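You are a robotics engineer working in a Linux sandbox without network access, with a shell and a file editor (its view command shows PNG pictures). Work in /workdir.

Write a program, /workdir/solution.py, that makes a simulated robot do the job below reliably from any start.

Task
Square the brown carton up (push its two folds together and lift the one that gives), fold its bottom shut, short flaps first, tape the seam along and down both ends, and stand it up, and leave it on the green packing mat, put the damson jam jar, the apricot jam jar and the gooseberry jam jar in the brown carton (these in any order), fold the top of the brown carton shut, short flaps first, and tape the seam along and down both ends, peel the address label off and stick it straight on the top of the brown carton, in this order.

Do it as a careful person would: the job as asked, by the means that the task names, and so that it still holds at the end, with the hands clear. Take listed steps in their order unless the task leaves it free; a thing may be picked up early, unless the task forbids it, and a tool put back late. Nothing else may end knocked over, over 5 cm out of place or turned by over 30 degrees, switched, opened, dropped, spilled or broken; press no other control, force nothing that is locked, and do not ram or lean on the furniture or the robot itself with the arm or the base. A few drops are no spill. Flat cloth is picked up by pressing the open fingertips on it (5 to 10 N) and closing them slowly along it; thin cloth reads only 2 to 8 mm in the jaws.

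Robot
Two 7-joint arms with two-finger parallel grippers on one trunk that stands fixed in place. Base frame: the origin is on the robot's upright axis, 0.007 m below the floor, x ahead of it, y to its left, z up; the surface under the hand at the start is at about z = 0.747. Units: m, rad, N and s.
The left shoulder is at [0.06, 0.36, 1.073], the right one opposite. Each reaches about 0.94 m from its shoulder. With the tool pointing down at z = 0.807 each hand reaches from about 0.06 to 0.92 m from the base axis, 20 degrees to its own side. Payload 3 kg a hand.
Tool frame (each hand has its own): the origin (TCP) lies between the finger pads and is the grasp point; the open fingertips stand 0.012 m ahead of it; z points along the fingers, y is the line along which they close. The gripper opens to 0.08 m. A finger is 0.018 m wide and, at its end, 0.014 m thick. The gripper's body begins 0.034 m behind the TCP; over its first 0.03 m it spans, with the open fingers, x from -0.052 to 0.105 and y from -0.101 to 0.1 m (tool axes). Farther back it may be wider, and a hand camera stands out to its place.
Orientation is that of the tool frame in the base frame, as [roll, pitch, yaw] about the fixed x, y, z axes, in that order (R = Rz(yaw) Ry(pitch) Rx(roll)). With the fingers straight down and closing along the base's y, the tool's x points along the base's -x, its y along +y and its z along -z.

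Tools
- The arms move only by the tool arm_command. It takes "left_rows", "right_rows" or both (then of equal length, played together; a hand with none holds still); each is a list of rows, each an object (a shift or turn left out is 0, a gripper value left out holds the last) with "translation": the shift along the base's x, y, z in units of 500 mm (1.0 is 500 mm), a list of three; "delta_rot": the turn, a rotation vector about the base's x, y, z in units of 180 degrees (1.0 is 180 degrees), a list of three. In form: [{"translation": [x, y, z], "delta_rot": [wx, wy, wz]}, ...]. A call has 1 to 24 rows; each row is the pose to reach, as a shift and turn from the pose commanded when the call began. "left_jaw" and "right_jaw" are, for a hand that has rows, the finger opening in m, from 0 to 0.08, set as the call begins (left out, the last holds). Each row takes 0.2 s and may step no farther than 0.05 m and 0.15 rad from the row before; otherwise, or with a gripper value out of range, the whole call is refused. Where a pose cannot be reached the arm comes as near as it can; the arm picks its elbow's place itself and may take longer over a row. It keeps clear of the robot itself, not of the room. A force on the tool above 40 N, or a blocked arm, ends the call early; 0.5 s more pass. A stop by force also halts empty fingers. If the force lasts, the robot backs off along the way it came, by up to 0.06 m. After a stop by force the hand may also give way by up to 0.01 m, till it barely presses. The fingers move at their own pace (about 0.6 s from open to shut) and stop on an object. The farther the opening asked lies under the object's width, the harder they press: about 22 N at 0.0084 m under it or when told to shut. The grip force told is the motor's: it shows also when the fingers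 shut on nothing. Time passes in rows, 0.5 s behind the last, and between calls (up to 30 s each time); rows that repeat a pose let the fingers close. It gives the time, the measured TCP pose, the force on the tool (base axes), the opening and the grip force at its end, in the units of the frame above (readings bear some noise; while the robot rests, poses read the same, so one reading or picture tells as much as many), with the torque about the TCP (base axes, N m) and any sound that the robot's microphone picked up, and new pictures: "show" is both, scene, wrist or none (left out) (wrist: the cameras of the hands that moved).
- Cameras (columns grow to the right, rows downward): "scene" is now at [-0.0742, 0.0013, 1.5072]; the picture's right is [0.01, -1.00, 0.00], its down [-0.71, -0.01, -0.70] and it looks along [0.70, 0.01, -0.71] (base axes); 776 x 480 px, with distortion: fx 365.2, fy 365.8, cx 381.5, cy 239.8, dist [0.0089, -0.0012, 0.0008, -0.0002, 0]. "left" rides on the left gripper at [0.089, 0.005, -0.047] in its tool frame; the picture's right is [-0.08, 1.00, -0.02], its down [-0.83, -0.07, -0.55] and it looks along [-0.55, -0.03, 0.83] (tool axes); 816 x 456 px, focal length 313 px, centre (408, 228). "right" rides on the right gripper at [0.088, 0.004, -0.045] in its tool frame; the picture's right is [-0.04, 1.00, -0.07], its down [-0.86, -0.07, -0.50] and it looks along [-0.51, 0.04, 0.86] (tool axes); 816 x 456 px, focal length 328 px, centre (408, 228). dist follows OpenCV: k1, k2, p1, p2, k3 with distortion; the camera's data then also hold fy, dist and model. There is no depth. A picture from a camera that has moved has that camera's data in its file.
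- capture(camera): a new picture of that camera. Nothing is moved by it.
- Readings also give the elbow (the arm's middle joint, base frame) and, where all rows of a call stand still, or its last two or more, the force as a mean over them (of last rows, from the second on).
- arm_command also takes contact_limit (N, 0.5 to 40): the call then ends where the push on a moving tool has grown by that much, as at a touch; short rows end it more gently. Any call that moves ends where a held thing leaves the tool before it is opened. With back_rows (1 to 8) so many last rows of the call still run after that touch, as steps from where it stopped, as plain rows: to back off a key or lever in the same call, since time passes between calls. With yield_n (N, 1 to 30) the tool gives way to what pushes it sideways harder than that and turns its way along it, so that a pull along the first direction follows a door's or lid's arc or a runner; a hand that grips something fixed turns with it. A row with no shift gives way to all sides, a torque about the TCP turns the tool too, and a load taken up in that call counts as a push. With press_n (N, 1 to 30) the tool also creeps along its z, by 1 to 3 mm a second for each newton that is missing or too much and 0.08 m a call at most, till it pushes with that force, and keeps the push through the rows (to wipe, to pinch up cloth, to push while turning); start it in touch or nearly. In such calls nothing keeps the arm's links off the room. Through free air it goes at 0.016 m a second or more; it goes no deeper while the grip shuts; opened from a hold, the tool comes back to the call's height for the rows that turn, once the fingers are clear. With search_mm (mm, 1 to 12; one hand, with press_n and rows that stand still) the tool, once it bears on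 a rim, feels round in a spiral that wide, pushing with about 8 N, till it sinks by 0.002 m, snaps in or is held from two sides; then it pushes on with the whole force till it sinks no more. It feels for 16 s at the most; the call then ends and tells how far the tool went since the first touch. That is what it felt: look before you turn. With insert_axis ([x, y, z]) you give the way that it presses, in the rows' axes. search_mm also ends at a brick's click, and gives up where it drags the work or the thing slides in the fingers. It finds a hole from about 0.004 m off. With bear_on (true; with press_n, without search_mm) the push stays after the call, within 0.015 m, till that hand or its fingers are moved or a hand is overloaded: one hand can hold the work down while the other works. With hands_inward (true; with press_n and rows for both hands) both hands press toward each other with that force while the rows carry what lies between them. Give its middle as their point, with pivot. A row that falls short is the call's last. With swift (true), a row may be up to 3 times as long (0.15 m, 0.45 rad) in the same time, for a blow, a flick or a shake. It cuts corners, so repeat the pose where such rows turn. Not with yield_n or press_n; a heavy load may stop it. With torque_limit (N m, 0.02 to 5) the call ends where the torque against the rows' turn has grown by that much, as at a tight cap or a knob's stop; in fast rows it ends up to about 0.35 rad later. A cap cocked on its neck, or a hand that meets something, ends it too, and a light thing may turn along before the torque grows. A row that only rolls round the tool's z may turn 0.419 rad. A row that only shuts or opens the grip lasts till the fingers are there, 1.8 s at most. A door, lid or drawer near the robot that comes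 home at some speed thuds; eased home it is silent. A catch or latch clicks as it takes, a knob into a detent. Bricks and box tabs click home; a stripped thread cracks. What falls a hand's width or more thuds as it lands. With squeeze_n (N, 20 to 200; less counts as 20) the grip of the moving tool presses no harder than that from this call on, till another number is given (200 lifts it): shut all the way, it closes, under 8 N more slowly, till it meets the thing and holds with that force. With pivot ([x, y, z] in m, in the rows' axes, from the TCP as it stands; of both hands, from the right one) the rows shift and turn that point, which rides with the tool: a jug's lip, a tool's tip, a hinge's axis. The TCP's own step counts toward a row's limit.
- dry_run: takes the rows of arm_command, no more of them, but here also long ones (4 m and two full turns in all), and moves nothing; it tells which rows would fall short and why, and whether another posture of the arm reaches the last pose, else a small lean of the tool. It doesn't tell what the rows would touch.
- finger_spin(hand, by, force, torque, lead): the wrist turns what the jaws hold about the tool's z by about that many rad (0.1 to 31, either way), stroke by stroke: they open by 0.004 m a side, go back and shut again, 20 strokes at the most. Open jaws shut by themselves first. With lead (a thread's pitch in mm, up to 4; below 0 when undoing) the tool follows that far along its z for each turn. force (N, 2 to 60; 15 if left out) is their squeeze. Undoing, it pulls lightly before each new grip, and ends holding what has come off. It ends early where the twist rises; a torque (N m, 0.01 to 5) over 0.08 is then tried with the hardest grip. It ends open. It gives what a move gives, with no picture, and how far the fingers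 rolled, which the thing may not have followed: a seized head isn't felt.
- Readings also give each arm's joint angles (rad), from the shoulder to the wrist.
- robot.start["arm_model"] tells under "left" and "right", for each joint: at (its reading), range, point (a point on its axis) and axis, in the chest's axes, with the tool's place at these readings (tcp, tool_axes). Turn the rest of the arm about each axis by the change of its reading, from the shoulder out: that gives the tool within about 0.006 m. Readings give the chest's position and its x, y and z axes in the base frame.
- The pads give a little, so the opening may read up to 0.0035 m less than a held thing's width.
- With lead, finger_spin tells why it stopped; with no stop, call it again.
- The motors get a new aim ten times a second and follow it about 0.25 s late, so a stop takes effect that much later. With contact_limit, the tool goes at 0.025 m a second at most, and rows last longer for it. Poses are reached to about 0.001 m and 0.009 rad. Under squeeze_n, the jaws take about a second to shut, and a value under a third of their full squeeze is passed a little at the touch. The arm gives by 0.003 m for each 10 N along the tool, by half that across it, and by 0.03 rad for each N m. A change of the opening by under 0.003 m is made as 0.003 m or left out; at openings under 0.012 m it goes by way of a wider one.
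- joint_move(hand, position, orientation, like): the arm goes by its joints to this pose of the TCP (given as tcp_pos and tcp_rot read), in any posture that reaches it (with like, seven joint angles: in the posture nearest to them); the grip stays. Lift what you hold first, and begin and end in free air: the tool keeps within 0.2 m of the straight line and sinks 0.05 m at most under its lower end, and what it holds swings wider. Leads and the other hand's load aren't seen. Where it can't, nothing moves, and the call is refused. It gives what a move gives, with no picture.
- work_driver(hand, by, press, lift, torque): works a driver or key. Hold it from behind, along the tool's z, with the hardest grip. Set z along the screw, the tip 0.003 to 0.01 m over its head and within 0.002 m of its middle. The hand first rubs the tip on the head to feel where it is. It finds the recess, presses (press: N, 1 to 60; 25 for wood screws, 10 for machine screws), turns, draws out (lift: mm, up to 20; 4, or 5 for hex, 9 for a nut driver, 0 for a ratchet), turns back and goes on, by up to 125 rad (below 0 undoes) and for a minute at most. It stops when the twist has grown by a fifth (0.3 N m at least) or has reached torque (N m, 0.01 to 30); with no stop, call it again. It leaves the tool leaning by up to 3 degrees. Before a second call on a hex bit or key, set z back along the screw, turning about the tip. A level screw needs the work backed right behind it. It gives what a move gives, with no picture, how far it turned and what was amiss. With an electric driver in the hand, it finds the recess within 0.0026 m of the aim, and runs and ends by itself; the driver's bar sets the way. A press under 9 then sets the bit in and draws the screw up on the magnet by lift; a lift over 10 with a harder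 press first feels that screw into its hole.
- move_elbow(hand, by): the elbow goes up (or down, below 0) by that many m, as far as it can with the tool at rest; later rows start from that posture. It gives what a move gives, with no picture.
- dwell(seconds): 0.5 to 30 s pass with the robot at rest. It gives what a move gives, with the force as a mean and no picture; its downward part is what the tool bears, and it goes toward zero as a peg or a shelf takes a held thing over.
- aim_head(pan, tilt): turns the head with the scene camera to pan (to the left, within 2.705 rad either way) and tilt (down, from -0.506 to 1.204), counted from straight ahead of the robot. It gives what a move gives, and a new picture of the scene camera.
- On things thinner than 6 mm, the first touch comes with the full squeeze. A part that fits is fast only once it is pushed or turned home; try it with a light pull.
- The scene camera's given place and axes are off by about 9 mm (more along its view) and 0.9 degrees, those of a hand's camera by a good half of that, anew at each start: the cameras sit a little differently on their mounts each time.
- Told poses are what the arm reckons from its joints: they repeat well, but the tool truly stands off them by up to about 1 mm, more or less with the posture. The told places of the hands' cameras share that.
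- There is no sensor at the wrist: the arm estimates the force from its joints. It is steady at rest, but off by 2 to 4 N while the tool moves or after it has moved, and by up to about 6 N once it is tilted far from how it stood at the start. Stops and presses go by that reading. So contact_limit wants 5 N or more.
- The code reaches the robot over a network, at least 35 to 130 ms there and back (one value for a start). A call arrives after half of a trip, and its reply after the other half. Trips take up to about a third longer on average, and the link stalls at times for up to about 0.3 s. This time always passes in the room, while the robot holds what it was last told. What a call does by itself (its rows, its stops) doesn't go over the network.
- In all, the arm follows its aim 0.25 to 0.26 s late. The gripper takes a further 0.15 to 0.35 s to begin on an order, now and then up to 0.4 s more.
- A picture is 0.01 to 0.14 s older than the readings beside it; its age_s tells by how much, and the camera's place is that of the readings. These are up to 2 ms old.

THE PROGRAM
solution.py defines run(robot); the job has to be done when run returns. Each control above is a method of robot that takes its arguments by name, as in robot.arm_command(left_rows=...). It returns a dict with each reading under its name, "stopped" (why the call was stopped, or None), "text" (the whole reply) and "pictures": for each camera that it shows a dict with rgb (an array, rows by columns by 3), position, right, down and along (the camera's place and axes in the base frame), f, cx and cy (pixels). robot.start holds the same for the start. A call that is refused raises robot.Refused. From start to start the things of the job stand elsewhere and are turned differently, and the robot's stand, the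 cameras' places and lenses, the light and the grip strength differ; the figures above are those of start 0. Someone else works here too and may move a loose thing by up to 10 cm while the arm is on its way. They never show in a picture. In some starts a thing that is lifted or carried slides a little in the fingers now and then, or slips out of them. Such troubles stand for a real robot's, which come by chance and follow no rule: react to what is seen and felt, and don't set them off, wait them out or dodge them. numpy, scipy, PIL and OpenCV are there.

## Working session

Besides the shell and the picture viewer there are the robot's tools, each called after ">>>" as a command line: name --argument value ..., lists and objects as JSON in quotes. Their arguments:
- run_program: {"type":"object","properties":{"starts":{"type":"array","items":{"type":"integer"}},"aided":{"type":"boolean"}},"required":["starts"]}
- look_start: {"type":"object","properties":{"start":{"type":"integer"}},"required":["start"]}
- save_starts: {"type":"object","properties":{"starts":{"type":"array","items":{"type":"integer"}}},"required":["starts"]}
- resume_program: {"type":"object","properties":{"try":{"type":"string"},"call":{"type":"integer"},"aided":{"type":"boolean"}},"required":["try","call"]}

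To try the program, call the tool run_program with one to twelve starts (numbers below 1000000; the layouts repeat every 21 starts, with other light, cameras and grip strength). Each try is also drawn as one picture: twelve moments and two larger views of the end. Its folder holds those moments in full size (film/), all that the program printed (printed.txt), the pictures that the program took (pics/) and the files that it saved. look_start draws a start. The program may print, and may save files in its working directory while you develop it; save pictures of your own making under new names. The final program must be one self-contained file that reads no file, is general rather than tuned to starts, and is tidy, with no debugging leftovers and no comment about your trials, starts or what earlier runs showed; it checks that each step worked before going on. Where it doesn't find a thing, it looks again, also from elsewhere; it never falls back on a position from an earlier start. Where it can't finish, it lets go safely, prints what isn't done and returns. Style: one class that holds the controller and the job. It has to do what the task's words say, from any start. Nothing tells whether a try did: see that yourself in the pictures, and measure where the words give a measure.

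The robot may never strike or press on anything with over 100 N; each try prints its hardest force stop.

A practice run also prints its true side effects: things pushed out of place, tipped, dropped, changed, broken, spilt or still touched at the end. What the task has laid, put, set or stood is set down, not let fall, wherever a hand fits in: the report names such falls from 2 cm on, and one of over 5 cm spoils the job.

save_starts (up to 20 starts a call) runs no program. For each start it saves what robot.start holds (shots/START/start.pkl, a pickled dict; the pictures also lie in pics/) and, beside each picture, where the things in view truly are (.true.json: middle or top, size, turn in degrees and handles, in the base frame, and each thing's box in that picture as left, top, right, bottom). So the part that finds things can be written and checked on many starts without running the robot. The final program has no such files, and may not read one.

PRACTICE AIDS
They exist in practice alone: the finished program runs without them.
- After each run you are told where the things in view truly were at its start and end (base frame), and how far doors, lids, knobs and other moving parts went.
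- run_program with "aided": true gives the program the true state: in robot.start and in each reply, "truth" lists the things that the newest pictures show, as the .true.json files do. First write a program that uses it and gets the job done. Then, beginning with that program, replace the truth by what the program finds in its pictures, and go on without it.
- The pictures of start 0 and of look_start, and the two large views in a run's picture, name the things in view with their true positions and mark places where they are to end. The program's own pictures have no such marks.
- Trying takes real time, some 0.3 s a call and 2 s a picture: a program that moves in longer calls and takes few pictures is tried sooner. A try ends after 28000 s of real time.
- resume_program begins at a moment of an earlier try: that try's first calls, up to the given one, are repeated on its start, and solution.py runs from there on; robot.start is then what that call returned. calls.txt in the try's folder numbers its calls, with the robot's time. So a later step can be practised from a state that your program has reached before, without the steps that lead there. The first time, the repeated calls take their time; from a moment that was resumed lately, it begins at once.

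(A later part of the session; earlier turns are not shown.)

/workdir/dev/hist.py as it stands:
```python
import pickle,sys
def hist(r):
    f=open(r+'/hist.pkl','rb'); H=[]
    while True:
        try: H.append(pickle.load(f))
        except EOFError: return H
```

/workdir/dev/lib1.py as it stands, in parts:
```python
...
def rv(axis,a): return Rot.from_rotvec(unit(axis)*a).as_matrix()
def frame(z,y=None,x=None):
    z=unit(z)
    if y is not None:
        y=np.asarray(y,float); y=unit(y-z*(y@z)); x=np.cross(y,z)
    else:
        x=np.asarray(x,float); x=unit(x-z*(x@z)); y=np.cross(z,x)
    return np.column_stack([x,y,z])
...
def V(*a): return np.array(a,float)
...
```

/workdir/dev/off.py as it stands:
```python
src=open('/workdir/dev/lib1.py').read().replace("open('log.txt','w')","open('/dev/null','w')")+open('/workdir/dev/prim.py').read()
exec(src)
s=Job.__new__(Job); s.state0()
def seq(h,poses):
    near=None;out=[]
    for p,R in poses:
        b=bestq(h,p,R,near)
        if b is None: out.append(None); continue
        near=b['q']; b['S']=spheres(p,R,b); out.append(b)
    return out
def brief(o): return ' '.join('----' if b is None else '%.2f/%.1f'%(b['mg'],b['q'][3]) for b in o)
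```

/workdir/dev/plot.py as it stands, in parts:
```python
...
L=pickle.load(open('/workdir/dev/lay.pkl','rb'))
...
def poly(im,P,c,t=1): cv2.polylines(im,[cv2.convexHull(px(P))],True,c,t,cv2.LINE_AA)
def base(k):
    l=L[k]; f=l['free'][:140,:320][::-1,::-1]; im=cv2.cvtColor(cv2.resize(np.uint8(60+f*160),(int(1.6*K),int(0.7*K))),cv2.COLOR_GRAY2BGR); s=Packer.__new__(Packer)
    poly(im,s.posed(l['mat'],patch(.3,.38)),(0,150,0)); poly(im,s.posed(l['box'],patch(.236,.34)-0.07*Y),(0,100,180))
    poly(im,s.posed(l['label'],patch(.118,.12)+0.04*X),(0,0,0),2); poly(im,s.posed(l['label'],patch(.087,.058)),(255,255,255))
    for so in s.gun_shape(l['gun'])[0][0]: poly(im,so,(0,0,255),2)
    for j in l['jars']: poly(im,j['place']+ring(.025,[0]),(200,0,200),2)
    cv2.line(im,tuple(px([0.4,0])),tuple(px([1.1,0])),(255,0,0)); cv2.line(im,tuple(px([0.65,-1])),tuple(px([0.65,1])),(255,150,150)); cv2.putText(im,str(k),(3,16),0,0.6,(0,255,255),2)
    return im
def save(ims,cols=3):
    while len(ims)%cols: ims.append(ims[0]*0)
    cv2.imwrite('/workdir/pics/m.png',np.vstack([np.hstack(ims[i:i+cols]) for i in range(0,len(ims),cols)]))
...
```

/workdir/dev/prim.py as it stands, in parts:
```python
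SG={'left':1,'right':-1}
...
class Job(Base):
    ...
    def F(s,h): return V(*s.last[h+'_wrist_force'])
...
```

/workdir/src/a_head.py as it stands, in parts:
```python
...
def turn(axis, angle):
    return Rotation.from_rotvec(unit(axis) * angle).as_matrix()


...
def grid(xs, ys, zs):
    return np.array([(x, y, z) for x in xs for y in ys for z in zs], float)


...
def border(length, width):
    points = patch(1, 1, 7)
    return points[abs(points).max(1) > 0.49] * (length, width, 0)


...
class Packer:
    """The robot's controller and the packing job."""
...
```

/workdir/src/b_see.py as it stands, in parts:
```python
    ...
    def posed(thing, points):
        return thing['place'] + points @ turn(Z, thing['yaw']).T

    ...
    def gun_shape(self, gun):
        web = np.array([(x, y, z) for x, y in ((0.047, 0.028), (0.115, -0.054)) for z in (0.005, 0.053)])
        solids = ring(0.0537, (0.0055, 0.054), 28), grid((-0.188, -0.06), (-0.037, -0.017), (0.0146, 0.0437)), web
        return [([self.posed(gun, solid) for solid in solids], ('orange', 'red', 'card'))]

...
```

View /workdir/pics/m.png

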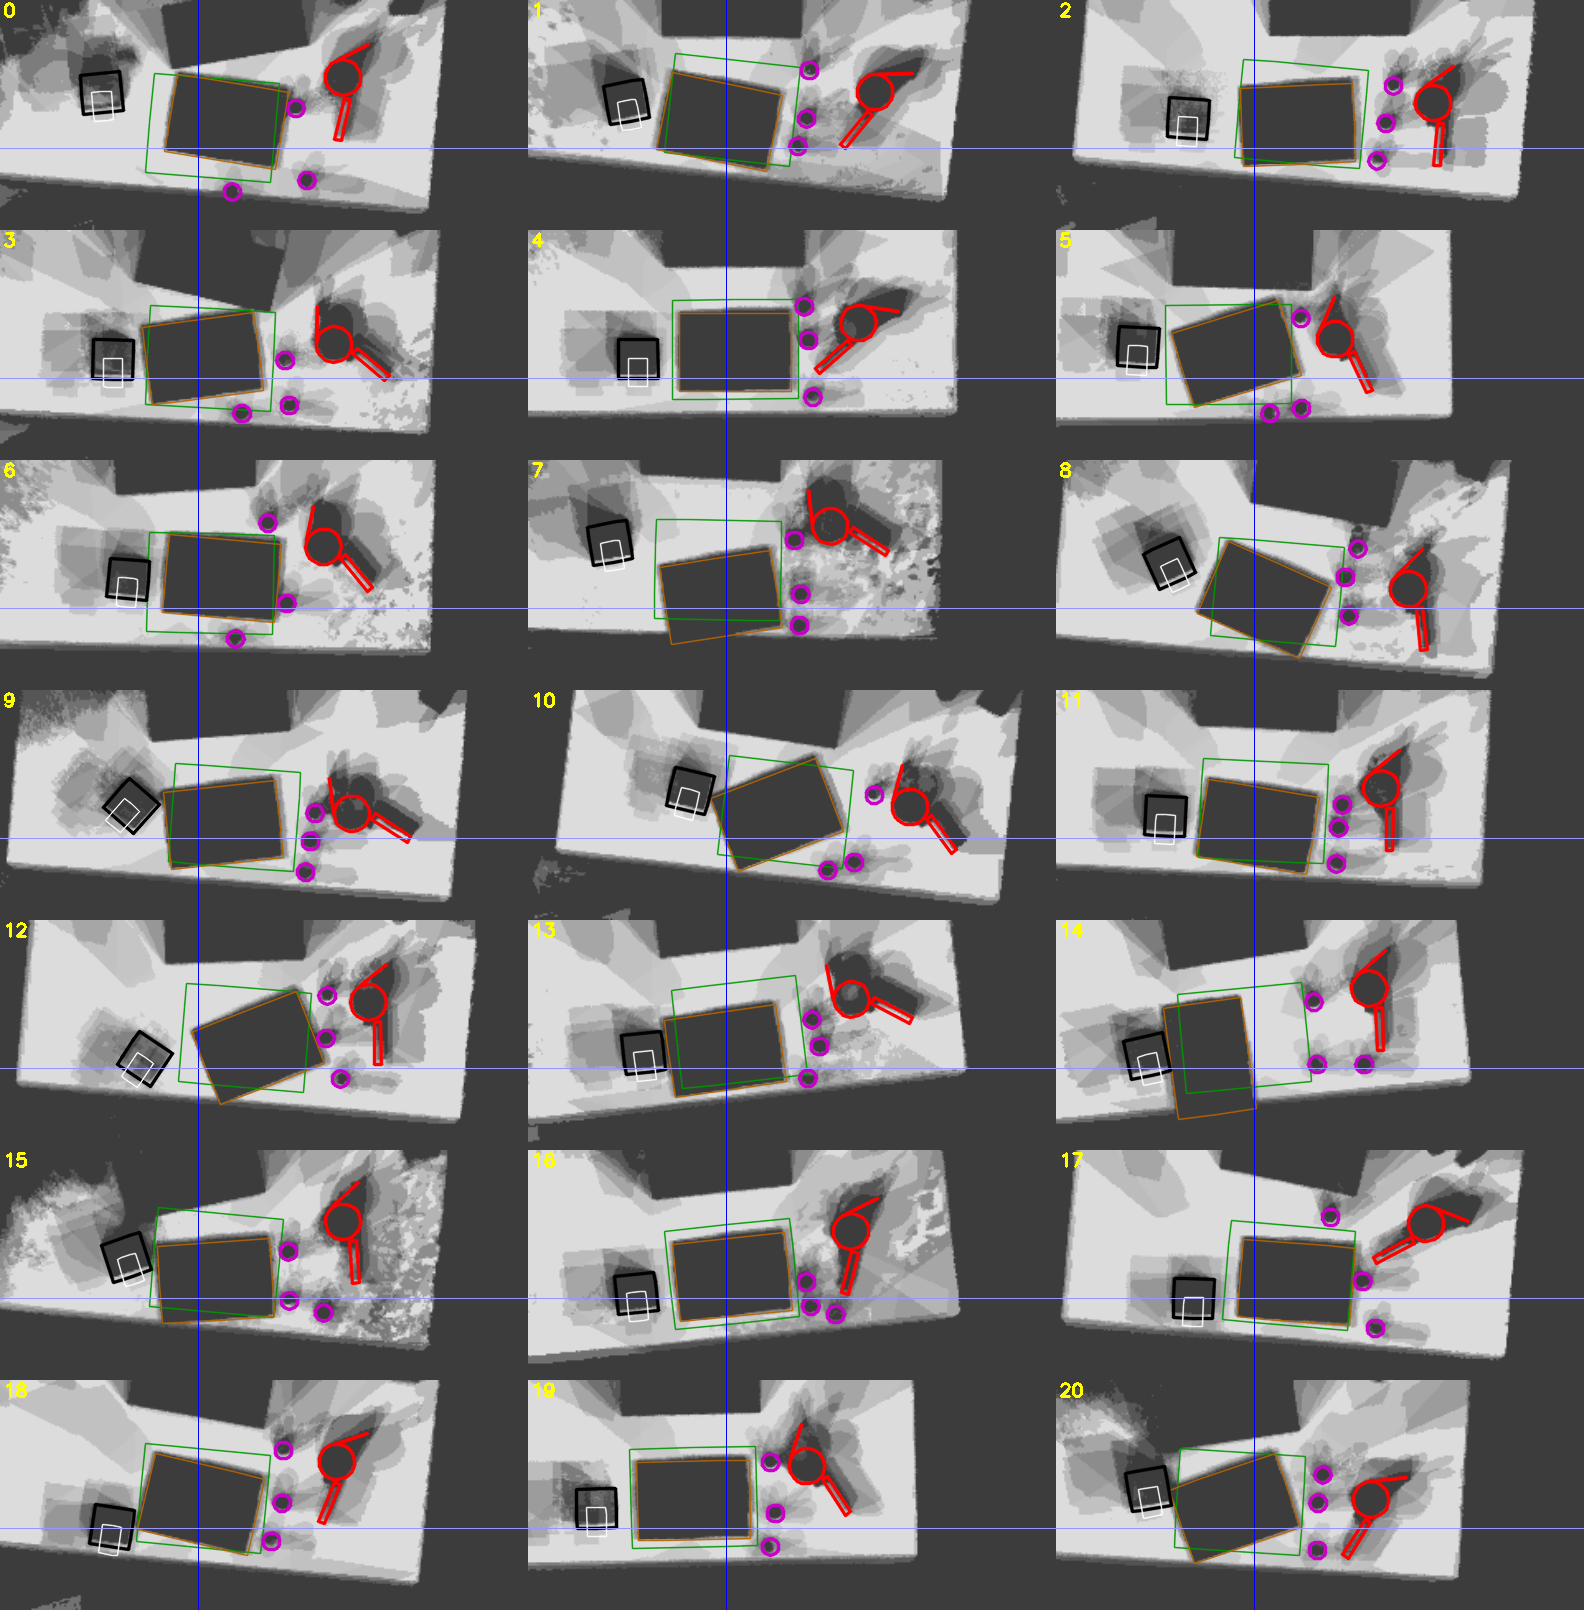

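```bash
cd /workdir/dev && cat > k1.py <<'E'
exec(open('off.py').read())
zt=0.74
def path(h,edge,f,height,length,edge2,lean=0):
    e=np.cross(Z,f)
    def pose(k,back=0):
        Q=rv(e,90*k*D); return (edge+(edge2-edge)*k+Q@(Z*height-f*(length-0.014+back)),rv(e,(lean+(90-lean)*k)*D)@frame(f,x=SG[h]*e))
    return [pose(0,0.04)]+[pose(k) for k in np.linspace(0,1,19)]
for lean in(0,15):
  for name,height,length,half in(('r1',0.145,0.238,0.119),('r2',0.2054,0.166,0.05)):
    print(name,'lean',lean)
    for x in(0.6,0.66,0.72,0.78):
        row=[]
        for y in(-0.12,-0.06,0,0.06,0.12,0.2):
            o=seq('right',path('right',V(x+half,y,zt),X,height,length,V(0.66-height/2,y,zt),lean))
            if any(b is None for b in o): row.append('      none       '); continue
            q=np.array([b['q'] for b in o]); low=min((b['S'][0][:,2]-b['S'][1])[b['S'][0][:,0]+b['S'][1]>0.46].min() for b in o)-zt
            row.append('%.2f j%.2f Wx%.2f'%(min(b['mg'] for b in o),abs(np.diff(q,axis=0)).max(),o[0]['W'][0]))
        print(x,' | '.join(row))
o=seq('right',path('right',V(0.8,0.06,zt),X,0.145,0.238,V(0.59,0.06,zt)))
for b in o[::3]: print(b['q'].round(2),b['E'].round(2),b['W'].round(2))
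from hist import hist
for o in hist('/workdir/runs/037_start0'):
    if 'right_joint angles' in o: print(np.round(o['right_joint angles'],2),np.round(o['right_tcp_pos'],2),np.round(o['right_elbow'],2))
E
python3 k1.py
```

```text
r1 lean 0
0.6 0.34 j0.45 Wx0.25 | 0.47 j0.44 Wx0.25 | 0.60 j0.66 Wx0.25 | 0.49 j0.64 Wx0.25 |       none        |       none       
0.66 0.45 j0.43 Wx0.31 | 0.54 j0.31 Wx0.31 | 0.64 j0.25 Wx0.31 | 0.66 j0.33 Wx0.31 |       none        |       none       
0.72 0.40 j0.48 Wx0.37 | 0.50 j0.36 Wx0.37 | 0.54 j0.28 Wx0.37 | 0.64 j0.26 Wx0.37 |       none        |       none       
0.78 0.37 j0.45 Wx0.43 | 0.49 j0.35 Wx0.43 | 0.51 j0.23 Wx0.43 | 0.60 j0.28 Wx0.43 |       none        |       none       
r2 lean 0
0.6 0.27 j0.55 Wx0.25 | 0.41 j0.35 Wx0.25 | 0.55 j0.25 Wx0.25 |       none        |       none        |       none       
0.66 0.41 j0.45 Wx0.31 | 0.51 j0.50 Wx0.31 | 0.63 j0.27 Wx0.31 |       none        |       none        |       none       
0.72 0.40 j0.52 Wx0.37 | 0.46 j0.30 Wx0.37 | 0.57 j0.44 Wx0.37 |       none        |       none        |       none       
0.78 0.37 j0.48 Wx0.43 | 0.49 j0.37 Wx0.43 | 0.51 j0.26 Wx0.43 |       none        |       none        |       none       
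r1 lean 15
0.6 0.34 j0.39 Wx0.28 | 0.46 j0.33 Wx0.28 | 0.59 j0.33 Wx0.28 | 0.66 j0.29 Wx0.28 |       none        |       none       
0.66 0.46 j0.40 Wx0.34 | 0.56 j0.33 Wx0.34 | 0.68 j0.23 Wx0.34 | 0.66 j0.26 Wx0.34 |       none        |       none       
0.72 0.40 j0.38 Wx0.40 | 0.50 j0.25 Wx0.40 | 0.62 j0.35 Wx0.40 | 0.66 j0.45 Wx0.40 |       none        |       none       
0.78 0.35 j0.40 Wx0.46 | 0.49 j0.26 Wx0.46 | 0.60 j0.21 Wx0.46 | 0.66 j0.23 Wx0.45 |       none        |       none       
r2 lean 15
0.6 0.30 j0.28 Wx0.28 | 0.42 j0.30 Wx0.28 | 0.55 j0.21 Wx0.28 |       none        |       none        |       none       
0.66 0.45 j0.45 Wx0.34 | 0.54 j0.23 Wx0.34 | 0.68 j0.31 Wx0.34 |       none        |       none        |       none       
0.72 0.42 j0.35 Wx0.40 | 0.55 j0.30 Wx0.40 | 0.42 j0.55 Wx0.40 |       none        |       none        |       none       
0.78 0.37 j0.36 Wx0.46 | 0.50 j0.25 Wx0.46 | 0.65 j0.23 Wx0.46 |       none        |       none        |       none       
[ 1.07  0.6  -0.11  2.13 -2.1   1.3   1.25] [ 0.19 -0.15  1.29] [0.33 0.03 0.97]
[ 0.98  0.51 -0.13  2.06 -2.09  1.    1.1 ] [ 0.19 -0.18  1.31] [0.39 0.02 1.03]
[ 0.84  0.4  -0.09  1.99 -1.86  0.68  0.78] [ 0.2  -0.22  1.33] [ 0.44 -0.    1.11]
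[ 1.13  0.44 -0.53  1.92 -1.17  0.35  0.18] [ 0.18 -0.2   1.33] [ 0.48 -0.03  1.14]
[ 0.87  0.46 -0.27  1.78 -0.55  0.48 -0.47] [ 0.21 -0.21  1.32] [ 0.51 -0.02  1.15]
[ 0.74  0.6  -0.15  1.49 -0.16  0.78 -0.85] [ 0.25 -0.2   1.29] [0.56 0.   1.17]
[ 0.6   0.87 -0.05  1.02 -0.01  1.18 -1.  ] [ 0.3  -0.2   1.21] [0.63 0.01 1.18]
[-0.16  0.6   0.05  1.68 -0.11  0.57  0.18] [ 0.79 -0.45  0.93] [ 0.3  -0.4   1.29]
[-0.17  0.49  0.06  1.64 -0.09  0.72  0.17] [ 0.79 -0.45  1.01] [ 0.28 -0.39  1.31]
[-0.17  0.5   0.06  1.63 -0.09  0.72  0.17] [ 0.79 -0.45  1.01] [ 0.28 -0.39  1.31]
[-0.25  0.48  0.2   2.04  1.46  1.53 -0.14] [ 0.62 -0.18  0.99] [ 0.28 -0.4   1.32]
[-0.2   0.71  0.22  1.95  1.47  1.47 -0.29] [ 0.62 -0.15  0.89] [ 0.32 -0.4   1.26]
[-0.16  0.71  0.24  1.95  1.51  1.42 -0.29] [ 0.62 -0.13  0.89] [ 0.33 -0.38  1.26]
[-0.13  0.88  0.23  1.54  1.47  1.42  1.39] [ 0.73 -0.13  0.92] [ 0.35 -0.38  1.21]
[-0.12  0.95  0.22  1.47  1.46  1.43  1.52] [ 0.74 -0.13  0.9 ] [ 0.36 -0.38  1.19]
[-0.1   0.96  0.2   1.46  1.48  1.44  1.52] [ 0.74 -0.13  0.89] [ 0.37 -0.38  1.19]
[-0.14  0.96  0.18  1.47  1.45  1.48  1.52] [ 0.74 -0.16  0.89] [ 0.37 -0.39  1.19]
[-0.24  0.77  0.16  1.54  1.41  1.59  1.63] [ 0.74 -0.23  0.99] [ 0.33 -0.41  1.24]
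[-0.24  0.77  0.16  1.54  1.41  1.59  1.63] [ 0.74 -0.23  0.99] [ 0.33 -0.41  1.24]
[-0.18 -0.58  0.01  2.61  0.    1.11 -0.17] [ 0.42 -0.42  1.08] [-0.04 -0.34  1.38]
[ 0.59 -0.04  0.22  2.48 -2.2   1.1   1.03] [ 0.53 -0.04  1.08] [ 0.11 -0.31  1.39]
[ 0.76  0.32  0.    2.37 -2.32  1.26  1.25] [ 0.57 -0.04  0.95] [ 0.19 -0.24  1.35]
[ 0.75  0.34 -0.    2.34 -2.34  1.24  1.25] [ 0.58 -0.04  0.95] [ 0.19 -0.23  1.34]
[ 0.71  0.4  -0.02  2.24 -2.38  1.18  1.24] [ 0.62 -0.04  0.95] [ 0.21 -0.23  1.33]
[ 0.71  0.4  -0.02  2.24 -2.38  1.18  1.24] [ 0.62 -0.04  0.95] [ 0.21 -0.23  1.33]
[ 0.58  0.31 -0.05  2.05 -2.13  0.58  0.88] [ 0.66 -0.05  0.99] [ 0.21 -0.27  1.35]
[ 0.42  0.4   0.01  1.88 -1.22  0.32 -0.07] [ 0.71 -0.05  1.  ] [ 0.24 -0.28  1.33]
[ 0.17  0.61  0.32  1.61 -0.56  0.65 -0.77] [ 0.75 -0.05  0.96] [ 0.3  -0.29  1.29]
[ 0.16  0.97  0.39  1.08 -0.35  1.15 -1.03] [ 0.77 -0.06  0.9 ] [ 0.35 -0.28  1.19]
[ 0.16  0.96  0.39  1.09 -0.35  1.15 -1.03] [ 0.77 -0.06  0.9 ] [ 0.35 -0.28  1.19]
[ 0.17  0.89  0.41  1.01 -0.32  1.3  -1.05] [ 0.77 -0.06  0.98] [ 0.34 -0.28  1.21]
```

```bash
cd /workdir/dev && cat > k2.py <<'E'
from plot import *
s=Packer.__new__(Packer)
def rectgap(P,lo,hi):
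    q=np.maximum(lo-P,P-hi); return (np.linalg.norm(np.maximum(q,0),axis=-1)+np.minimum(q.max(-1),0)).min(-1)
ims=[]
for k in range(21):
    l=L[k]; F=s.posed(l['label'],np.vstack([border(.118,.12)+0.04*X,border(.087,.058)])); so=s.gun_shape(l['gun'])[0][0]
    roll=np.vstack([so[0],so[2]]); H=s.posed(l['gun'],grid(np.linspace(-.188,-.06,6),(-.037,-.017),[0]))
    best=None
    def ev(O,yaw):
        g=[]
        for P in(F,roll,H):
            q=((P-O)@turn(Z,yaw))[:,:2]; g.append(min(rectgap(q,vec(-.118,-.29),vec(.118,.155)),rectgap(q,vec(-.035,-.37),vec(.035,.23))))
        gh=rectgap(((H-O)@turn(Z,yaw))[:,:2],vec(-.118,-.275),vec(.118,.155))
        return min(g[0],g[1],gh,0.02)+0.1*min(g[2],0.01)-0.03*abs(yaw)-0.06*abs(O[0]-0.67)-0.03*abs(O[1]),g,gh
    m=l['mat']['place']
    for O in grid(np.arange(max(0.6,m[0]-0.13),m[0]+0.01,0.01),m[1]+np.arange(-.1,.13,.01),[0]):
        for yaw in np.arange(-20,21,4)*DEG:
            e=ev(O,yaw)
            if best is None or e[0]>best[0][0]: best=(e,O,yaw)
    e,O,yaw=best; print(k,'%.3f'%e[0],np.round(e[1],3),'%.3f'%e[2],O[:2],round(yaw/DEG),'now %.3f'%ev(l['box']['place'],l['box']['yaw'])[0],'edge %.3f'%F[:,1].min(),'worky %.3f'%min(max(-0.06,m[1]-0.1),F[:,1].min()-0.215))
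    im=base(k); t=dict(place=O,yaw=yaw); poly(im,s.posed(t,grid((-.118,.118),(-.29,.155),[0])),(255,255,0)); poly(im,s.posed(t,grid((-.035,.035),(-.37,.23),[0])),(255,255,0)); ims.append(im)
save(ims)
E
python3 k2.py
```

```text
0 0.021 [0.044 0.111 0.041] 0.136 [ 0.67   -0.0037] 0 now 0.007 edge 0.227 worky -0.060
1 0.019 [0.022 0.118 0.009] 0.104 [0.6565 0.0308] 0 now -0.043 edge 0.231 worky -0.060
2 0.017 [0.025 0.045 0.065] 0.157 [ 0.6747 -0.1135] 0 now -0.031 edge 0.136 worky -0.079
3 0.015 [0.02  0.029 0.103] 0.147 [ 0.6    -0.0477] 0 now -0.038 edge 0.196 worky -0.060
4 0.003 [ 0.013  0.08  -0.018] 0.014 [0.608  0.0111] 8 now -0.041 edge 0.206 worky -0.060
5 0.014 [0.025 0.02  0.049] 0.108 [0.6    0.0964] 0 now -0.048 edge 0.288 worky -0.024
6 0.016 [0.026 0.025 0.051] 0.072 [ 0.64   -0.0987] 0 now -0.034 edge 0.146 worky -0.069
7 0.021 [0.102 0.065 0.131] 0.142 [0.6665 0.0042] 0 now 0.014 edge 0.282 worky -0.060
8 0.020 [0.02  0.046 0.12 ] 0.215 [ 0.65   -0.0014] 0 now -0.045 edge 0.177 worky -0.060
9 0.016 [0.02  0.03  0.118] 0.200 [ 0.62   -0.0508] 0 now -0.039 edge 0.118 worky -0.097
10 0.016 [0.02  0.037 0.118] 0.211 [ 0.65   -0.1212] 0 now -0.038 edge 0.036 worky -0.179
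11 0.015 [0.019 0.065 0.022] 0.117 [ 0.6025 -0.0083] 0 now -0.036 edge 0.205 worky -0.060
12 0.014 [ 0.02   0.028 -0.006] 0.088 [ 0.6736 -0.1716] 0 now -0.007 edge 0.078 worky -0.137
13 0.019 [0.024 0.021 0.1  ] 0.113 [ 0.6696 -0.0703] 0 now -0.047 edge 0.183 worky -0.060
14 0.020 [0.024 0.072 0.008] 0.094 [ 0.6625 -0.0011] 0 now -0.047 edge 0.253 worky -0.060
15 0.018 [0.021 0.07  0.014] 0.104 [ 0.659  -0.0848] 0 now -0.035 edge 0.141 worky -0.074
16 0.016 [0.025 0.069 0.007] 0.026 [ 0.62   -0.0493] 0 now -0.040 edge 0.206 worky -0.060
17 0.014 [0.02  0.128 0.029] 0.029 [ 0.61   -0.1269] 0 now -0.029 edge 0.121 worky -0.094
18 0.016 [0.025 0.082 0.008] 0.034 [ 0.6207 -0.0559] 0 now -0.045 edge 0.192 worky -0.060
19 0.019 [0.103 0.022 0.01 ] 0.031 [ 0.6447 -0.0024] 0 now -0.042 edge 0.331 worky -0.002
20 0.015 [ 0.021  0.039 -0.002] 0.066 [0.631  0.0725] 0 now -0.059 edge 0.251 worky -0.057
```

```bash
cd /workdir && grep -h "^dz" runs/*/log.txt; grep -n "" runs/019_start0/log.txt | cut -c1-220 | sed -n 14,75p; cat runs/019_start0/solution.py | tail -8
```

```text
dz right 0.0013570396605793178
dz left 0.0028693410837417055
14:   box [ 0.6785 -0.262   0.7516] l [-0.41 -0.91 -0.  ] a [ 0.91 -0.41 -0.08] res 0.155
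15:  ! 27 stopped in row 4 (right hand): the force on the tool changed by as much as was asked; the commanded pose now lies on the row's line, as far along as the tool got
16:28 press r [ 0.626 -0.381  0.774] e [ 0.4 -0.1  1.8] F [-0.6, 1.1, 3.5] w 0.0794 0.1 q [-0.2  0.6  0.1  2.1 -0.1  0.4 -1.1]
17:30 dragged r [ 0.638 -0.048  0.772] e [ 0.  -0.3 -0.3] F [1.6, 0.2, -0.1] w 0.08 0.0 q [ 0.3  0.8  0.2  1.8 -0.3  0.6 -0.9]
18:33  A bb=0 bt=0 bw=178 fb=0 ft=0 lb=0 lt=0 lw=2 rb=-0
19:   box [ 0.7315 -0.0866  0.753 ] l [0.17 0.99 0.  ] a [ 0.99 -0.17  0.  ] res 0.246
20:  ! 35 stopped in row 7 (right hand): the force on the tool changed by as much as was asked; the commanded pose now lies on the row's line, as far along as the tool got
21:36 press r [ 0.734 -0.076  0.771] e [0.9 0.4 4.4] F [0.0, 0.9, 9.5] w 0.0797 0.0 q [ 0.2  1.   0.2  1.3 -0.2  0.8 -0.9]
22:37 dragged r [ 0.639 -0.048  0.771] e [ 1.5 -0.3  4.3] F [2.8, 0.0, 8.5] w 0.0794 0.0 q [ 0.3  0.8  0.2  1.7 -0.3  0.6 -0.9]
23:40  A bb=0 bt=0 bw=178 fb=0 ft=0 lb=0 lt=0 lw=2
24:   box [ 0.6399 -0.0578  0.753 ] l [0.03 1.   0.  ] a [ 1.   -0.03  0.  ] res 0.200
25:  jm right [-0.03  0.33  0.22  2.1  -0.    0.71 -1.37] [-0.05  0.33  0.23  2.09 -0.01  0.71 -1.37]
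26:  ! 43 stopped in row 6 (right hand): the force on the tool changed by as much as was asked; the commanded pose now lies on the row's line, as far along as the tool got
27:dz right 0.0013570396605793178
28:  jm left [ 0.05  0.44  0.31  1.95  0.01  0.73 -1.27] [ 0.05  0.44  0.31  1.96 -0.    0.72 -1.27]
29:  ! 47 stopped in row 6 (left hand): the force on the tool changed by as much as was asked; the commanded pose now lies on the row's line, as far along as the tool got
30:dz left 0.0028693410837417055
31:50 pinch l [0.646 0.123 0.761] e [ 0.9  7.2 -0.2] F [-1.1, 13.4, 2.0] w 0.0502 0.1 q [ 0.1  0.7  0.2  1.9 -0.1  0.5 -1.2]
32:50 pinch r [ 0.636 -0.237  0.768] e [ 1.2 -7.1  0.3] F [0.6, -11.4, 1.5] w 0.0499 0.1 q [ 0.   0.6  0.2  2.  -0.1  0.5 -1.3]
33:51 arc l [0.645 0.125 0.761] e [ 0.1  5.9 -1.5] F [-0.2, 9.3, 0.6] w 0.0499 0.1 q [ 0.   0.8  0.3  1.9 -0.   0.4 -1.3]
34:51 arc r [ 0.636 -0.232  0.799] e [ 0.8 -4.6 -0.6] F [0.3, -9.4, 1.4] w 0.0499 0.1 q [ 0.   0.6  0.2  2.1 -0.1  0.5 -1.3]
35:52  A bb=0 bt=0 bw=169.2 lb=0 lt=0 lw=10.8 rb=-0 rt=-0 rw=10.8
36:   box [ 0.6399 -0.0544  0.7688] l [ 0.03  1.   -0.02] a [ 1.   -0.03 -0.  ] res 0.283
37:53 arc l [0.644 0.107 0.762] e [ 0.1  3.4 -1.7] F [0.3, 4.6, -0.2] w 0.0499 0.1 q [-0.   0.8  0.4  1.9  0.   0.4 -1.4]
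38:53 arc r [ 0.637 -0.208  0.866] e [ 0.7 -1.9  1.1] F [0.3, -4.6, 1.5] w 0.0499 0.1 q [ 0.   0.4  0.2  2.1 -0.1  0.6 -1.3]
39:54  A bb=0 bt=0 bw=130.5 lb=0 lt=0 lw=49.5 rb=-0 rt=-0 rw=49.5
40:   box [ 0.6396 -0.0522  0.8049] l [0.03 1.   0.02] a [ 1.   -0.03  0.  ] res 0.283
41:55 arc l [0.646 0.117 0.765] e [1.  4.4 1.2] F [-2.6, 9.3, 5.1] w 0.0499 0.0 q [-0.1  0.8  0.4  1.9  0.   0.4 -1.4]
42:55 arc r [ 0.64  -0.13   0.902] e [ 2.1 -2.8  3.8] F [-0.7, -6.2, 8.0] w 0.0499 0.0 q [ 0.1  0.4  0.3  2.  -0.1  0.7 -1.1]
43:56  A bb=0 bt=0 bw=89.9 lb=0 lt=0 lw=90.2 rb=-0 rt=-0 rw=90.2
44:   box [ 0.6417 -0.0204  0.8204] l [0.03 1.   0.  ] a [ 1.   -0.03  0.  ] res 0.283
45:58  r [ 0.642 -0.035  0.863] e [ 1.1 -0.4  2.4] F [1.0, -0.8, 5.0] w 0.0499 0.1 q [ 0.3  0.6  0.3  1.8 -0.1  0.7 -1. ]
46:59  A bb=0 bt=0 bw=45 fb=0 ft=0 lw=135 rb=-0 rt=-0 rw=135
47:   box [0.6424 0.0249 0.7999] l [ 0.03  1.   -0.  ] a [ 1.   -0.03  0.  ] res 0.200
48:62  A bb=0 bt=0 bw=100.7 lb=0 lw=79.3 rb=-0 rt=-0 rw=79.3
49:   box [ 0.6404 -0.0237  0.8194] l [0.03 1.   0.  ] a [ 1.   -0.03 -0.  ] res 0.245
50:  jm left [ 0.21  0.4  -0.15  2.1   1.66  1.24 -0.05] [ 0.22  0.4  -0.16  2.09  1.66  1.25 -0.04]
51:  jm right [ 0.37  0.36 -0.41  2.18  1.7   1.32 -0.07] [ 0.36  0.36 -0.39  2.18  1.7   1.32 -0.08]
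52:65 beside l [0.643 0.129 0.838] e [-0.1 -0.1  0.3] F [-0.2, 1.4, 2.5] w 0.0701 0.0 q [ 0.2  0.7 -0.1  2.   1.8  1.2 -0.2]
53:65 beside r [ 0.633 -0.177  0.839] e [ 0.6 -0.2  1. ] F [-0.4, -0.4, 1.5] w 0.0698 0.1 q [ 0.3  0.6 -0.3  2.1  1.8  1.3 -0.3]
54:66 squeeze l [0.642 0.095 0.838] e [0.6 6.9 0.5] F [-2.5, 11.3, 4.0] w 0.0698 0.0 q [ 0.3  0.7 -0.1  2.   1.8  1.2 -0.2]
55:66 squeeze r [ 0.635 -0.141  0.84 ] e [ 1.  -5.3  2.1] F [-0.1, -10.2, 3.9] w 0.0701 0.2 q [ 0.4  0.6 -0.3  2.1  1.9  1.3 -0.2]
56:squeeze 9.784437797848607
57:68  A bb=0 bt=0 bw=90.7 fb=0 lb=0 lt=0 lw=89.3 rb=-0 rt=-0 rw=89.3
58:   box [ 0.6411 -0.023   0.8265] l [0.02 1.   0.  ] a [ 1.   -0.02 -0.  ] res 0.283
59:squeeze 0.29312772755152805
60:70  A bb=0.1 bt=0 bw=112.3 lb=0 lt=0 lw=67.7 rb=-0 rt=-0 rw=67.7
61:   box [ 0.6358 -0.0246  0.843 ] l [-0.04  0.97 -0.23] a [1.   0.04 0.  ] res 0.283
62:73  A bb=0.1 bt=0 bw=110 lb=0 lt=0 lw=70 rb=-0 rt=-0 rw=70
63:   box [ 0.6372 -0.0104  0.8165] l [-0.06  1.   -0.  ] a [ 1.    0.06 -0.  ] res 0.283
64:  jm left [ 0.31  0.33 -0.25  2.22  1.76  1.21 -0.1 ] [ 0.27  0.32 -0.2   2.22  1.75  1.2  -0.1 ]
65:  jm right [ 0.    0.41  0.    2.08  1.54  1.26 -0.05] [ 0.01  0.41 -0.    2.08  1.54  1.26 -0.05]
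66:76 beside l [0.625 0.142 0.834] e [ 0.5  0.1 -0.6] F [-1.6, 0.2, 1.1] w 0.0701 0.1 q [ 0.3  0.6 -0.2  2.1  1.9  1.2 -0.3]
67:76 beside r [ 0.644 -0.164  0.835] e [ 0.4 -0.3  0.2] F [2.1, 0.4, 0.5] w 0.0698 0.1 q [ 0.   0.7  0.   2.   1.6  1.2 -0.2]
68:77 squeeze l [0.627 0.107 0.836] e [0.  6.  0.6] F [-3.6, 12.2, 4.6] w 0.0698 0.0 q [ 0.3  0.6 -0.1  2.1  1.9  1.2 -0.3]
69:77 squeeze r [ 0.643 -0.129  0.836] e [ 1.8 -6.1  1.4] F [2.4, -10.4, 3.4] w 0.0704 0.9 q [ 0.1  0.7  0.1  2.   1.7  1.2 -0.2]
70:squeeze 10.688183068894434
71:79  A bb=0.1 bt=0 bw=91.4 lb=0 lt=0 lw=88.6 rb=-0 rt=-0 rw=88.6
72:   box [ 0.6392 -0.01    0.8267] l [-0.08  1.    0.  ] a [ 1.    0.08 -0.01] res 0.283
73:squeeze 1.5529657256642997
74:81  A bb=0.1 bt=0.1 bw=113.9 lb=0 lt=0 lw=66.1 rb=0 rt=-0 rw=66.1
75:   box [ 0.6497 -0.0095  0.8393] l [-0.16  0.97 -0.2 ] a [ 0.99  0.16 -0.01] res 0.283
            R=frame(-Z*np.cos(tilt*D)-out*np.sin(tilt*D),y=e)
            return tip(V(c[0],c[1],rim+z)+out*(half+o),R,(0,-SG[h]*jaw/2,0.012))
        if first:
            for h in SG: s.jm(h,*pose(h,path[0][0],0.16))
            s.both(pose,path[:1],left_jaw=jaw,right_jaw=jaw)
        s.both(pose,path,step=step); s.rep2('fold')
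def run(robot):
    s=Job(robot); s.survey(); s.park(); s.drag(); s.square(); s.flip1()
```

```bash
cd /workdir && grep -h "  ! \|  jm" runs/*/log.txt | sed 's/^  ! [0-9]* //; s/^  jm [a-z]* \[[^]]*\] \[[^]]*\]/jm/; s/[0-9.-]\+/N/g' | sort | uniq -c | sort -rn | cut -c1-420 | head -30; python3 - <<'E'
import sys,glob; sys.path.insert(0,'dev')
from hist import hist
S=set();Hd=set()
for r in glob.glob('runs/*'):
    try:
        for o in hist(r):
            if o.get('stopped'): S.add(o['stopped'][:200])
            if o.get('heard'): Hd.add(str(o['heard'])[:60])
    except Exception as e: pass
print(*S,sep='\n'); print(list(Hd)[:12])
E
grep -h Refused runs/*/printed.txt | sort | uniq -c | cut -c1-300; for n in 024 026 033 037 042 044 045; do echo "== $n"; sed -n '/^def run/,$p' runs/${n}_start0/solution.py; done
```

```text
    119 jm
     35 heard: rip
      9 stopped in row N (right hand): the force on the tool passed its limit at N N (the readings are from after the stop); the commanded pose is now the measured one
      9 stopped in row N (left hand): the force on the tool passed its limit at N N (the readings are from after the stop); the commanded pose is now the measured one
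      8 heard: snap
      5 stopped in row N (right hand): the force on the tool changed by as much as was asked; the commanded pose now lies on the row's line, as far along as the tool got
      3 right hand out of reach, approached as far as the arm can: row N (row N: the arm is stretched; short by N m and N rad)
      2 stopped in row N (right hand): the force on the tool passed its limit at N N (the readings are from after the stop) (hand on the other arm); the commanded pose is now the measured one
      2 heard: rip, rip, rip
      1 stopped in row N (right hand): the held thing left the tool; the commanded pose is now the measured one
      1 stopped in row N (left hand): the force on the tool changed by as much as was asked; the commanded pose now lies on the row's line, as far along as the tool got
      1 right hand out of reach, approached as far as the arm can: row N (row N: the arm would meet the robot's body; short by N m and N rad)
      1 left hand out of reach, approached as far as the arm can: row N (row N: the arm would meet the other arm; short by N m and N rad)
      1 left hand out of reach, approached as far as the arm can: row N (row N: the arm is stretched; short by N m and N rad)
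      1 jm the left wrist leant on something, up to N N hardest press of base, trunk or arm so far: N N stopped (left hand): the force on the tool passed its limit at N N (the readings are from after the stop); the commanded pose is now the measured one
      1 jm the left wrist leant on something, up to N N hardest press of base, trunk or arm so far: N N
      1 jm hardest press of base, trunk or arm so far: N N
      1 heard: snap, rip
      1 heard: rip, rip, snap, rip
      1 heard: rip, rip, rip, rip
      1 heard: rip, rip
stopped in row 4 (right hand): the force on the tool passed its limit at 51 N (the readings are from after the stop); the commanded pose is now the measured one
stopped in row 8 (right hand): the force on the tool passed its limit at 43 N (the readings are from after the stop); the commanded pose is now the measured one
stopped in row 4 (left hand): the force on the tool passed its limit at 43 N (the readings are from after the stop); the commanded pose is now the measured one
stopped in row 5 (right hand): the force on the tool passed its limit at 48 N (the readings are from after the stop); the commanded pose is now the measured one
stopped in row 6 (left hand): the force on the tool changed by as much as was asked; the commanded pose now lies on the row's line, as far along as the tool got
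stopped in row 13 (right hand): the force on the tool changed by as much as was asked; the commanded pose now lies on the row's line, as far along as the tool got
stopped in row 5 (right hand): the force on the tool passed its limit at 62 N (the readings are from after the stop) (hand on the other arm); the commanded pose is now the measured one
stopped in row 6 (right hand): the force on the tool passed its limit at 46 N (the readings are from after the stop); the commanded pose is now the measured one
stopped (left hand): the force on the tool passed its limit at 128 N (the readings are from after the stop); the commanded pose is now the measured one
stopped in row 3 (left hand): the force on the tool passed its limit at 41 N (the readings are from after the stop); the commanded pose is now the measured one
stopped in row 9 (left hand): the force on the tool passed its limit at 47 N (the readings are from after the stop); the commanded pose is now the measured one
stopped in row 4 (right hand): the force on the tool passed its limit at 56 N (the readings are from after the stop); the commanded pose is now the measured one
stopped in row 5 (right hand): the force on the tool passed its limit at 50 N (the readings are from after the stop); the commanded pose is now the measured one
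stopped in row 9 (right hand): the force on the tool passed its limit at 45 N (the readings are from after the stop) (hand on the other arm); the commanded pose is now the measured one
stopped in row 6 (right hand): the force on the tool changed by as much as was asked; the commanded pose now lies on the row's line, as far along as the tool got
stopped in row 2 (right hand): the force on the tool passed its limit at 46 N (the readings are from after the stop); the commanded pose is now the measured one
stopped in row 1 (left hand): the force on the tool passed its limit at 42 N (the readings are from after the stop); the commanded pose is now the measured one
stopped in row 7 (right hand): the force on the tool changed by as much as was asked; the commanded pose now lies on the row's line, as far along as the tool got
stopped in row 5 (right hand): the force on the tool changed by as much as was asked; the commanded pose now lies on the row's line, as far along as the tool got
stopped in row 2 (right hand): the force on the tool passed its limit at 48 N (the readings are from after the stop); the commanded pose is now the measured one
stopped in row 8 (left hand): the force on the tool passed its limit at 48 N (the readings are from after the stop); the commanded pose is now the measured one
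stopped in row 4 (right hand): the force on the tool changed by as much as was asked; the commanded pose now lies on the row's line, as far along as the tool got
stopped in row 6 (left hand): the force on the tool passed its limit at 50 N (the readings are from after the stop); the commanded pose is now the measured one
stopped in row 5 (right hand): the held thing left the tool; the commanded pose is now the measured one
stopped in row 2 (left hand): the force on the tool passed its limit at 49 N (the readings are from after the stop); the commanded pose is now the measured one
stopped in row 6 (left hand): the force on the tool passed its limit at 45 N (the readings are from after the stop); the commanded pose is now the measured one
stopped in row 5 (left hand): the force on the tool passed its limit at 44 N (the readings are from after the stop); the commanded pose is now the measured one
stopped in row 4 (right hand): the force on the tool passed its limit at 40 N (the readings are from after the stop); the commanded pose is now the measured one
['rip, rip', 'rip, rip, rip', 'snap, rip', 'rip', 'snap', 'rip, rip, snap, rip', 'rip, rip, rip, rip']
      2 Refused: it found no way there; nothing moved
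      1 ['Refused', 'start']
== 024
def run(robot):
    s=Job(robot); s.state0(); zt=s.zt
    c=V(0.6488,-0.064,0.866); e=unit(V(0.02,1,0)); r=c[2]+0.0443
    s.fold(c,e,0.1018,r,[(-0.035,0.04),(-0.03,0),(-0.028,-0.018)]); s.box()
    s.fold(c,e,0.1018,r,[(-0.024,-0.026)],first=False); s.box()
    s.fold(c,e,0.1018,r,[(-0.019,-0.03)],tilt=25,first=False); s.box()
    s.fold(c,e,0.1018,r,[(-0.013,-0.032)],tilt=20,first=False); s.box(); s.wait(10); s.rep2('held'); s.box('scene','left')
    s.fold(c,e,0.1018,r,[(-0.028,-0.018),(-0.03,0),(-0.035,0.04),(0,0.14)],first=False); s.box()
== 026
def run(robot):
    s=Job(robot); s.state0(); zt=s.zt
    c=V(0.711,-0.04,0.866); top=0.916; d=-X
    s.jm('left',V(0.73,-0.04,1.02),down(0)); s.move(left=(V(0.73,-0.04,top+0.012+0.015),down(0)),left_jaw=0.025,step=0.015); s.rep('left')
    s.by('left',-0.051*X,step=0.008); s.by('left',0.1*Z); c,B=s.box('left','scene')
    s.jm('left',*s.lhold(c,d,top,0.075,0.07),like=[1.8,0.8,-1.1,2.2,0,-0.1,1.1])
    s.move(left=s.lhold(c,d,top,0.075,-0.008),step=0.01); s.rep('left','hold'); s.box()
    def g(x,h,ph): return s.ghand(V(c[0],c[1],top+h)+d*x,s.gframe(d,ph))
    s.via(right=[s.ghand(V(0.85,-0.28,1.0),s.gframe(d,30)),g(-0.135,0.05,85)],step=0.03,turn=0.1); s.rep('right'); s.box(); s.tr('gun')
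    s.move(right=g(-0.135,-0.05,85),step=0.015); s.hold('right'); s.rep('right'); log(s.last['right_moment']); s.box(); s.tr('gun')
    for x in (-0.125,-0.115,-0.105,-0.095):
        s.move(right=g(x,-0.05,85),step=0.004); s.rep('right'); log(s.last['right_moment'])
    s.box(); s.tr('gun','tape')
== 033
def run(robot):
    s=Job(robot); s.state0(); zt=s.zt
    c=V(0.661,-0.038,0.866); top=0.916; d=-X; s.GP=V(-0.177,0.034,0)
    def g(x,h,ph): return s.ghand(V(c[0],c[1],top+h)+d*x,s.gframe(d,ph))
    def go(L):
        for x,h,ph in L:
            o=s.move(right=g(x,h,ph),step=0.004); log(s.n,x,h,ph,s.F('right'),o['right_grip_width'],s.F('left'))
    for h in (-0.008,-0.014,-0.02,-0.03,-0.045):
        s.move(right=g(0.122,h,30)); go([(0.114,h,30)]); s.move(right=g(0.122,h,30))
    s.move(right=g(0.122,-0.004,30))
    go([(0.114,round(h,3),30) for h in np.arange(-0.004,-0.03,-0.003)]+[(0.114,-0.04,30),(0.114,-0.05,30),(0.114,-0.06,30)]); s.box()
    s.by('right',V(-0.03,0,0)); s.by('right',V(0,-0.25,0.1)); s.box('scene')
== 037
def run(robot):
    s=Job(robot); s.state0(); zt=s.zt
    c=V(0.6617,-0.039,0.866)
    s.by('right',0.08*Z)
    s.tumble(c,Y,0.0745,(-0.04,0.02),45,V(0.72,-0.04,zt+0.1036),0.05); s.rest(); c,B=s.box('scene')
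    c=V(0.7194,-0.0411,0.8505)
    s.jm('right',V(0.53,c[1],zt+0.33),frame(X,x=-Y))
    s.raise_('right',V(c[0]+0.05,c[1],zt),X,0.2054,0.164,V(0.566,-0.06,zt)); s.box('scene','right')
== 042
def run(robot):
    s=Job(robot); s.state0(); zt=s.zt
    c,f=V(0.666,-0.06,0.797),hd(-6.7*D)
    lf=hd(5*D); p=V(0.778,0.288,0.8225)-lf*(0.0435-0.016); t=30
    s.jm('left',*s.lpose(p-0.05*lf+0.08*Z,lf,t)); s.via(left=[s.lpose(p-0.03*lf+0.005*Z,lf,t),s.lpose(p,lf,t)],left_jaw=0.04,step=0.008); s.rep('left'); s.cap('left'); s.tr('label')
    s.jaw('left',0.012); s.rep('left'); s.cap('left'); s.tr('address')
    s.jaw('left',0,squeeze_n=20); s.rep('left'); s.cap('left'); s.tr('address')
    for dz in (0.01,0.015,0.02,0.05):
        s.by('left',dz*Z+dz*0.2*lf,step=0.003); s.rep('left'); s.cap('left'); s.tr('label')
    s.cap('scene')
== 044
def run(robot):
    s=Job(robot); s.state0(); zt=s.zt
    c,f=V(0.666,-0.06,0.847),hd(-6.7*D); e=np.cross(Z,f); m=c+0.035*e; log('target',m)
    L=lambda l,h,t=50: s.lpose(m+l*f+h*Z,f,t)
    def see(): s.rep('left'); s.cap('left'); s.tr('address')
    s.via(left=[L(0.008,0.075)],step=0.02)
    s.via(left=[L(0.005,0.056),L(-0.01,0.038),L(-0.02,0.021)],step=0.004); see()
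    s.jaw('left',0.02); see()
    s.move(left=L(-0.03,0.03),step=0.003); see()
    s.move(left=L(-0.04,0.05),step=0.003); see()
    s.move(left=L(-0.04,0.1),step=0.005); see()
== 045
def run(robot):
    s=Job(robot); s.state0(); zt=s.zt
    c,f=V(0.666,-0.06,0.847),hd(-6.7*D); e=np.cross(Z,f); m=V(0.673,-0.025,0.847)
    def see(): s.rep('left'); s.cap('left'); s.tr('address','front top')
    P=lambda l,w,h: tip(m+l*f+w*e+h*Z,frame(-Z,x=e),(0,0,0.012))
    s.move(left=P(0.03,0,0.02),left_jaw=0)
    s.move(left=P(0.03,0,-0.0012),step=0.003); see()
    s.move(left=P(0.03,0.006,-0.0012),step=0.002); see()
    s.move(left=P(0.03,0,0.01))
    for l in (0.036,0.018,0,-0.018,-0.036):
        s.via(left=[P(l,0,0.006),P(l,0,-0.007),P(l,0,-0.007),P(l,0,-0.007)],step=0.005); s.rep('left'); s.move(left=P(l,0,0.006))
    see()
    s.move(left=P(0.03,0,0.01)); s.move(left=P(0.03,0,-0.0012),step=0.003); s.move(left=P(0.03,-0.01,-0.0012),step=0.002); see()
    s.move(left=P(0.03,0,0.1)); see()
```

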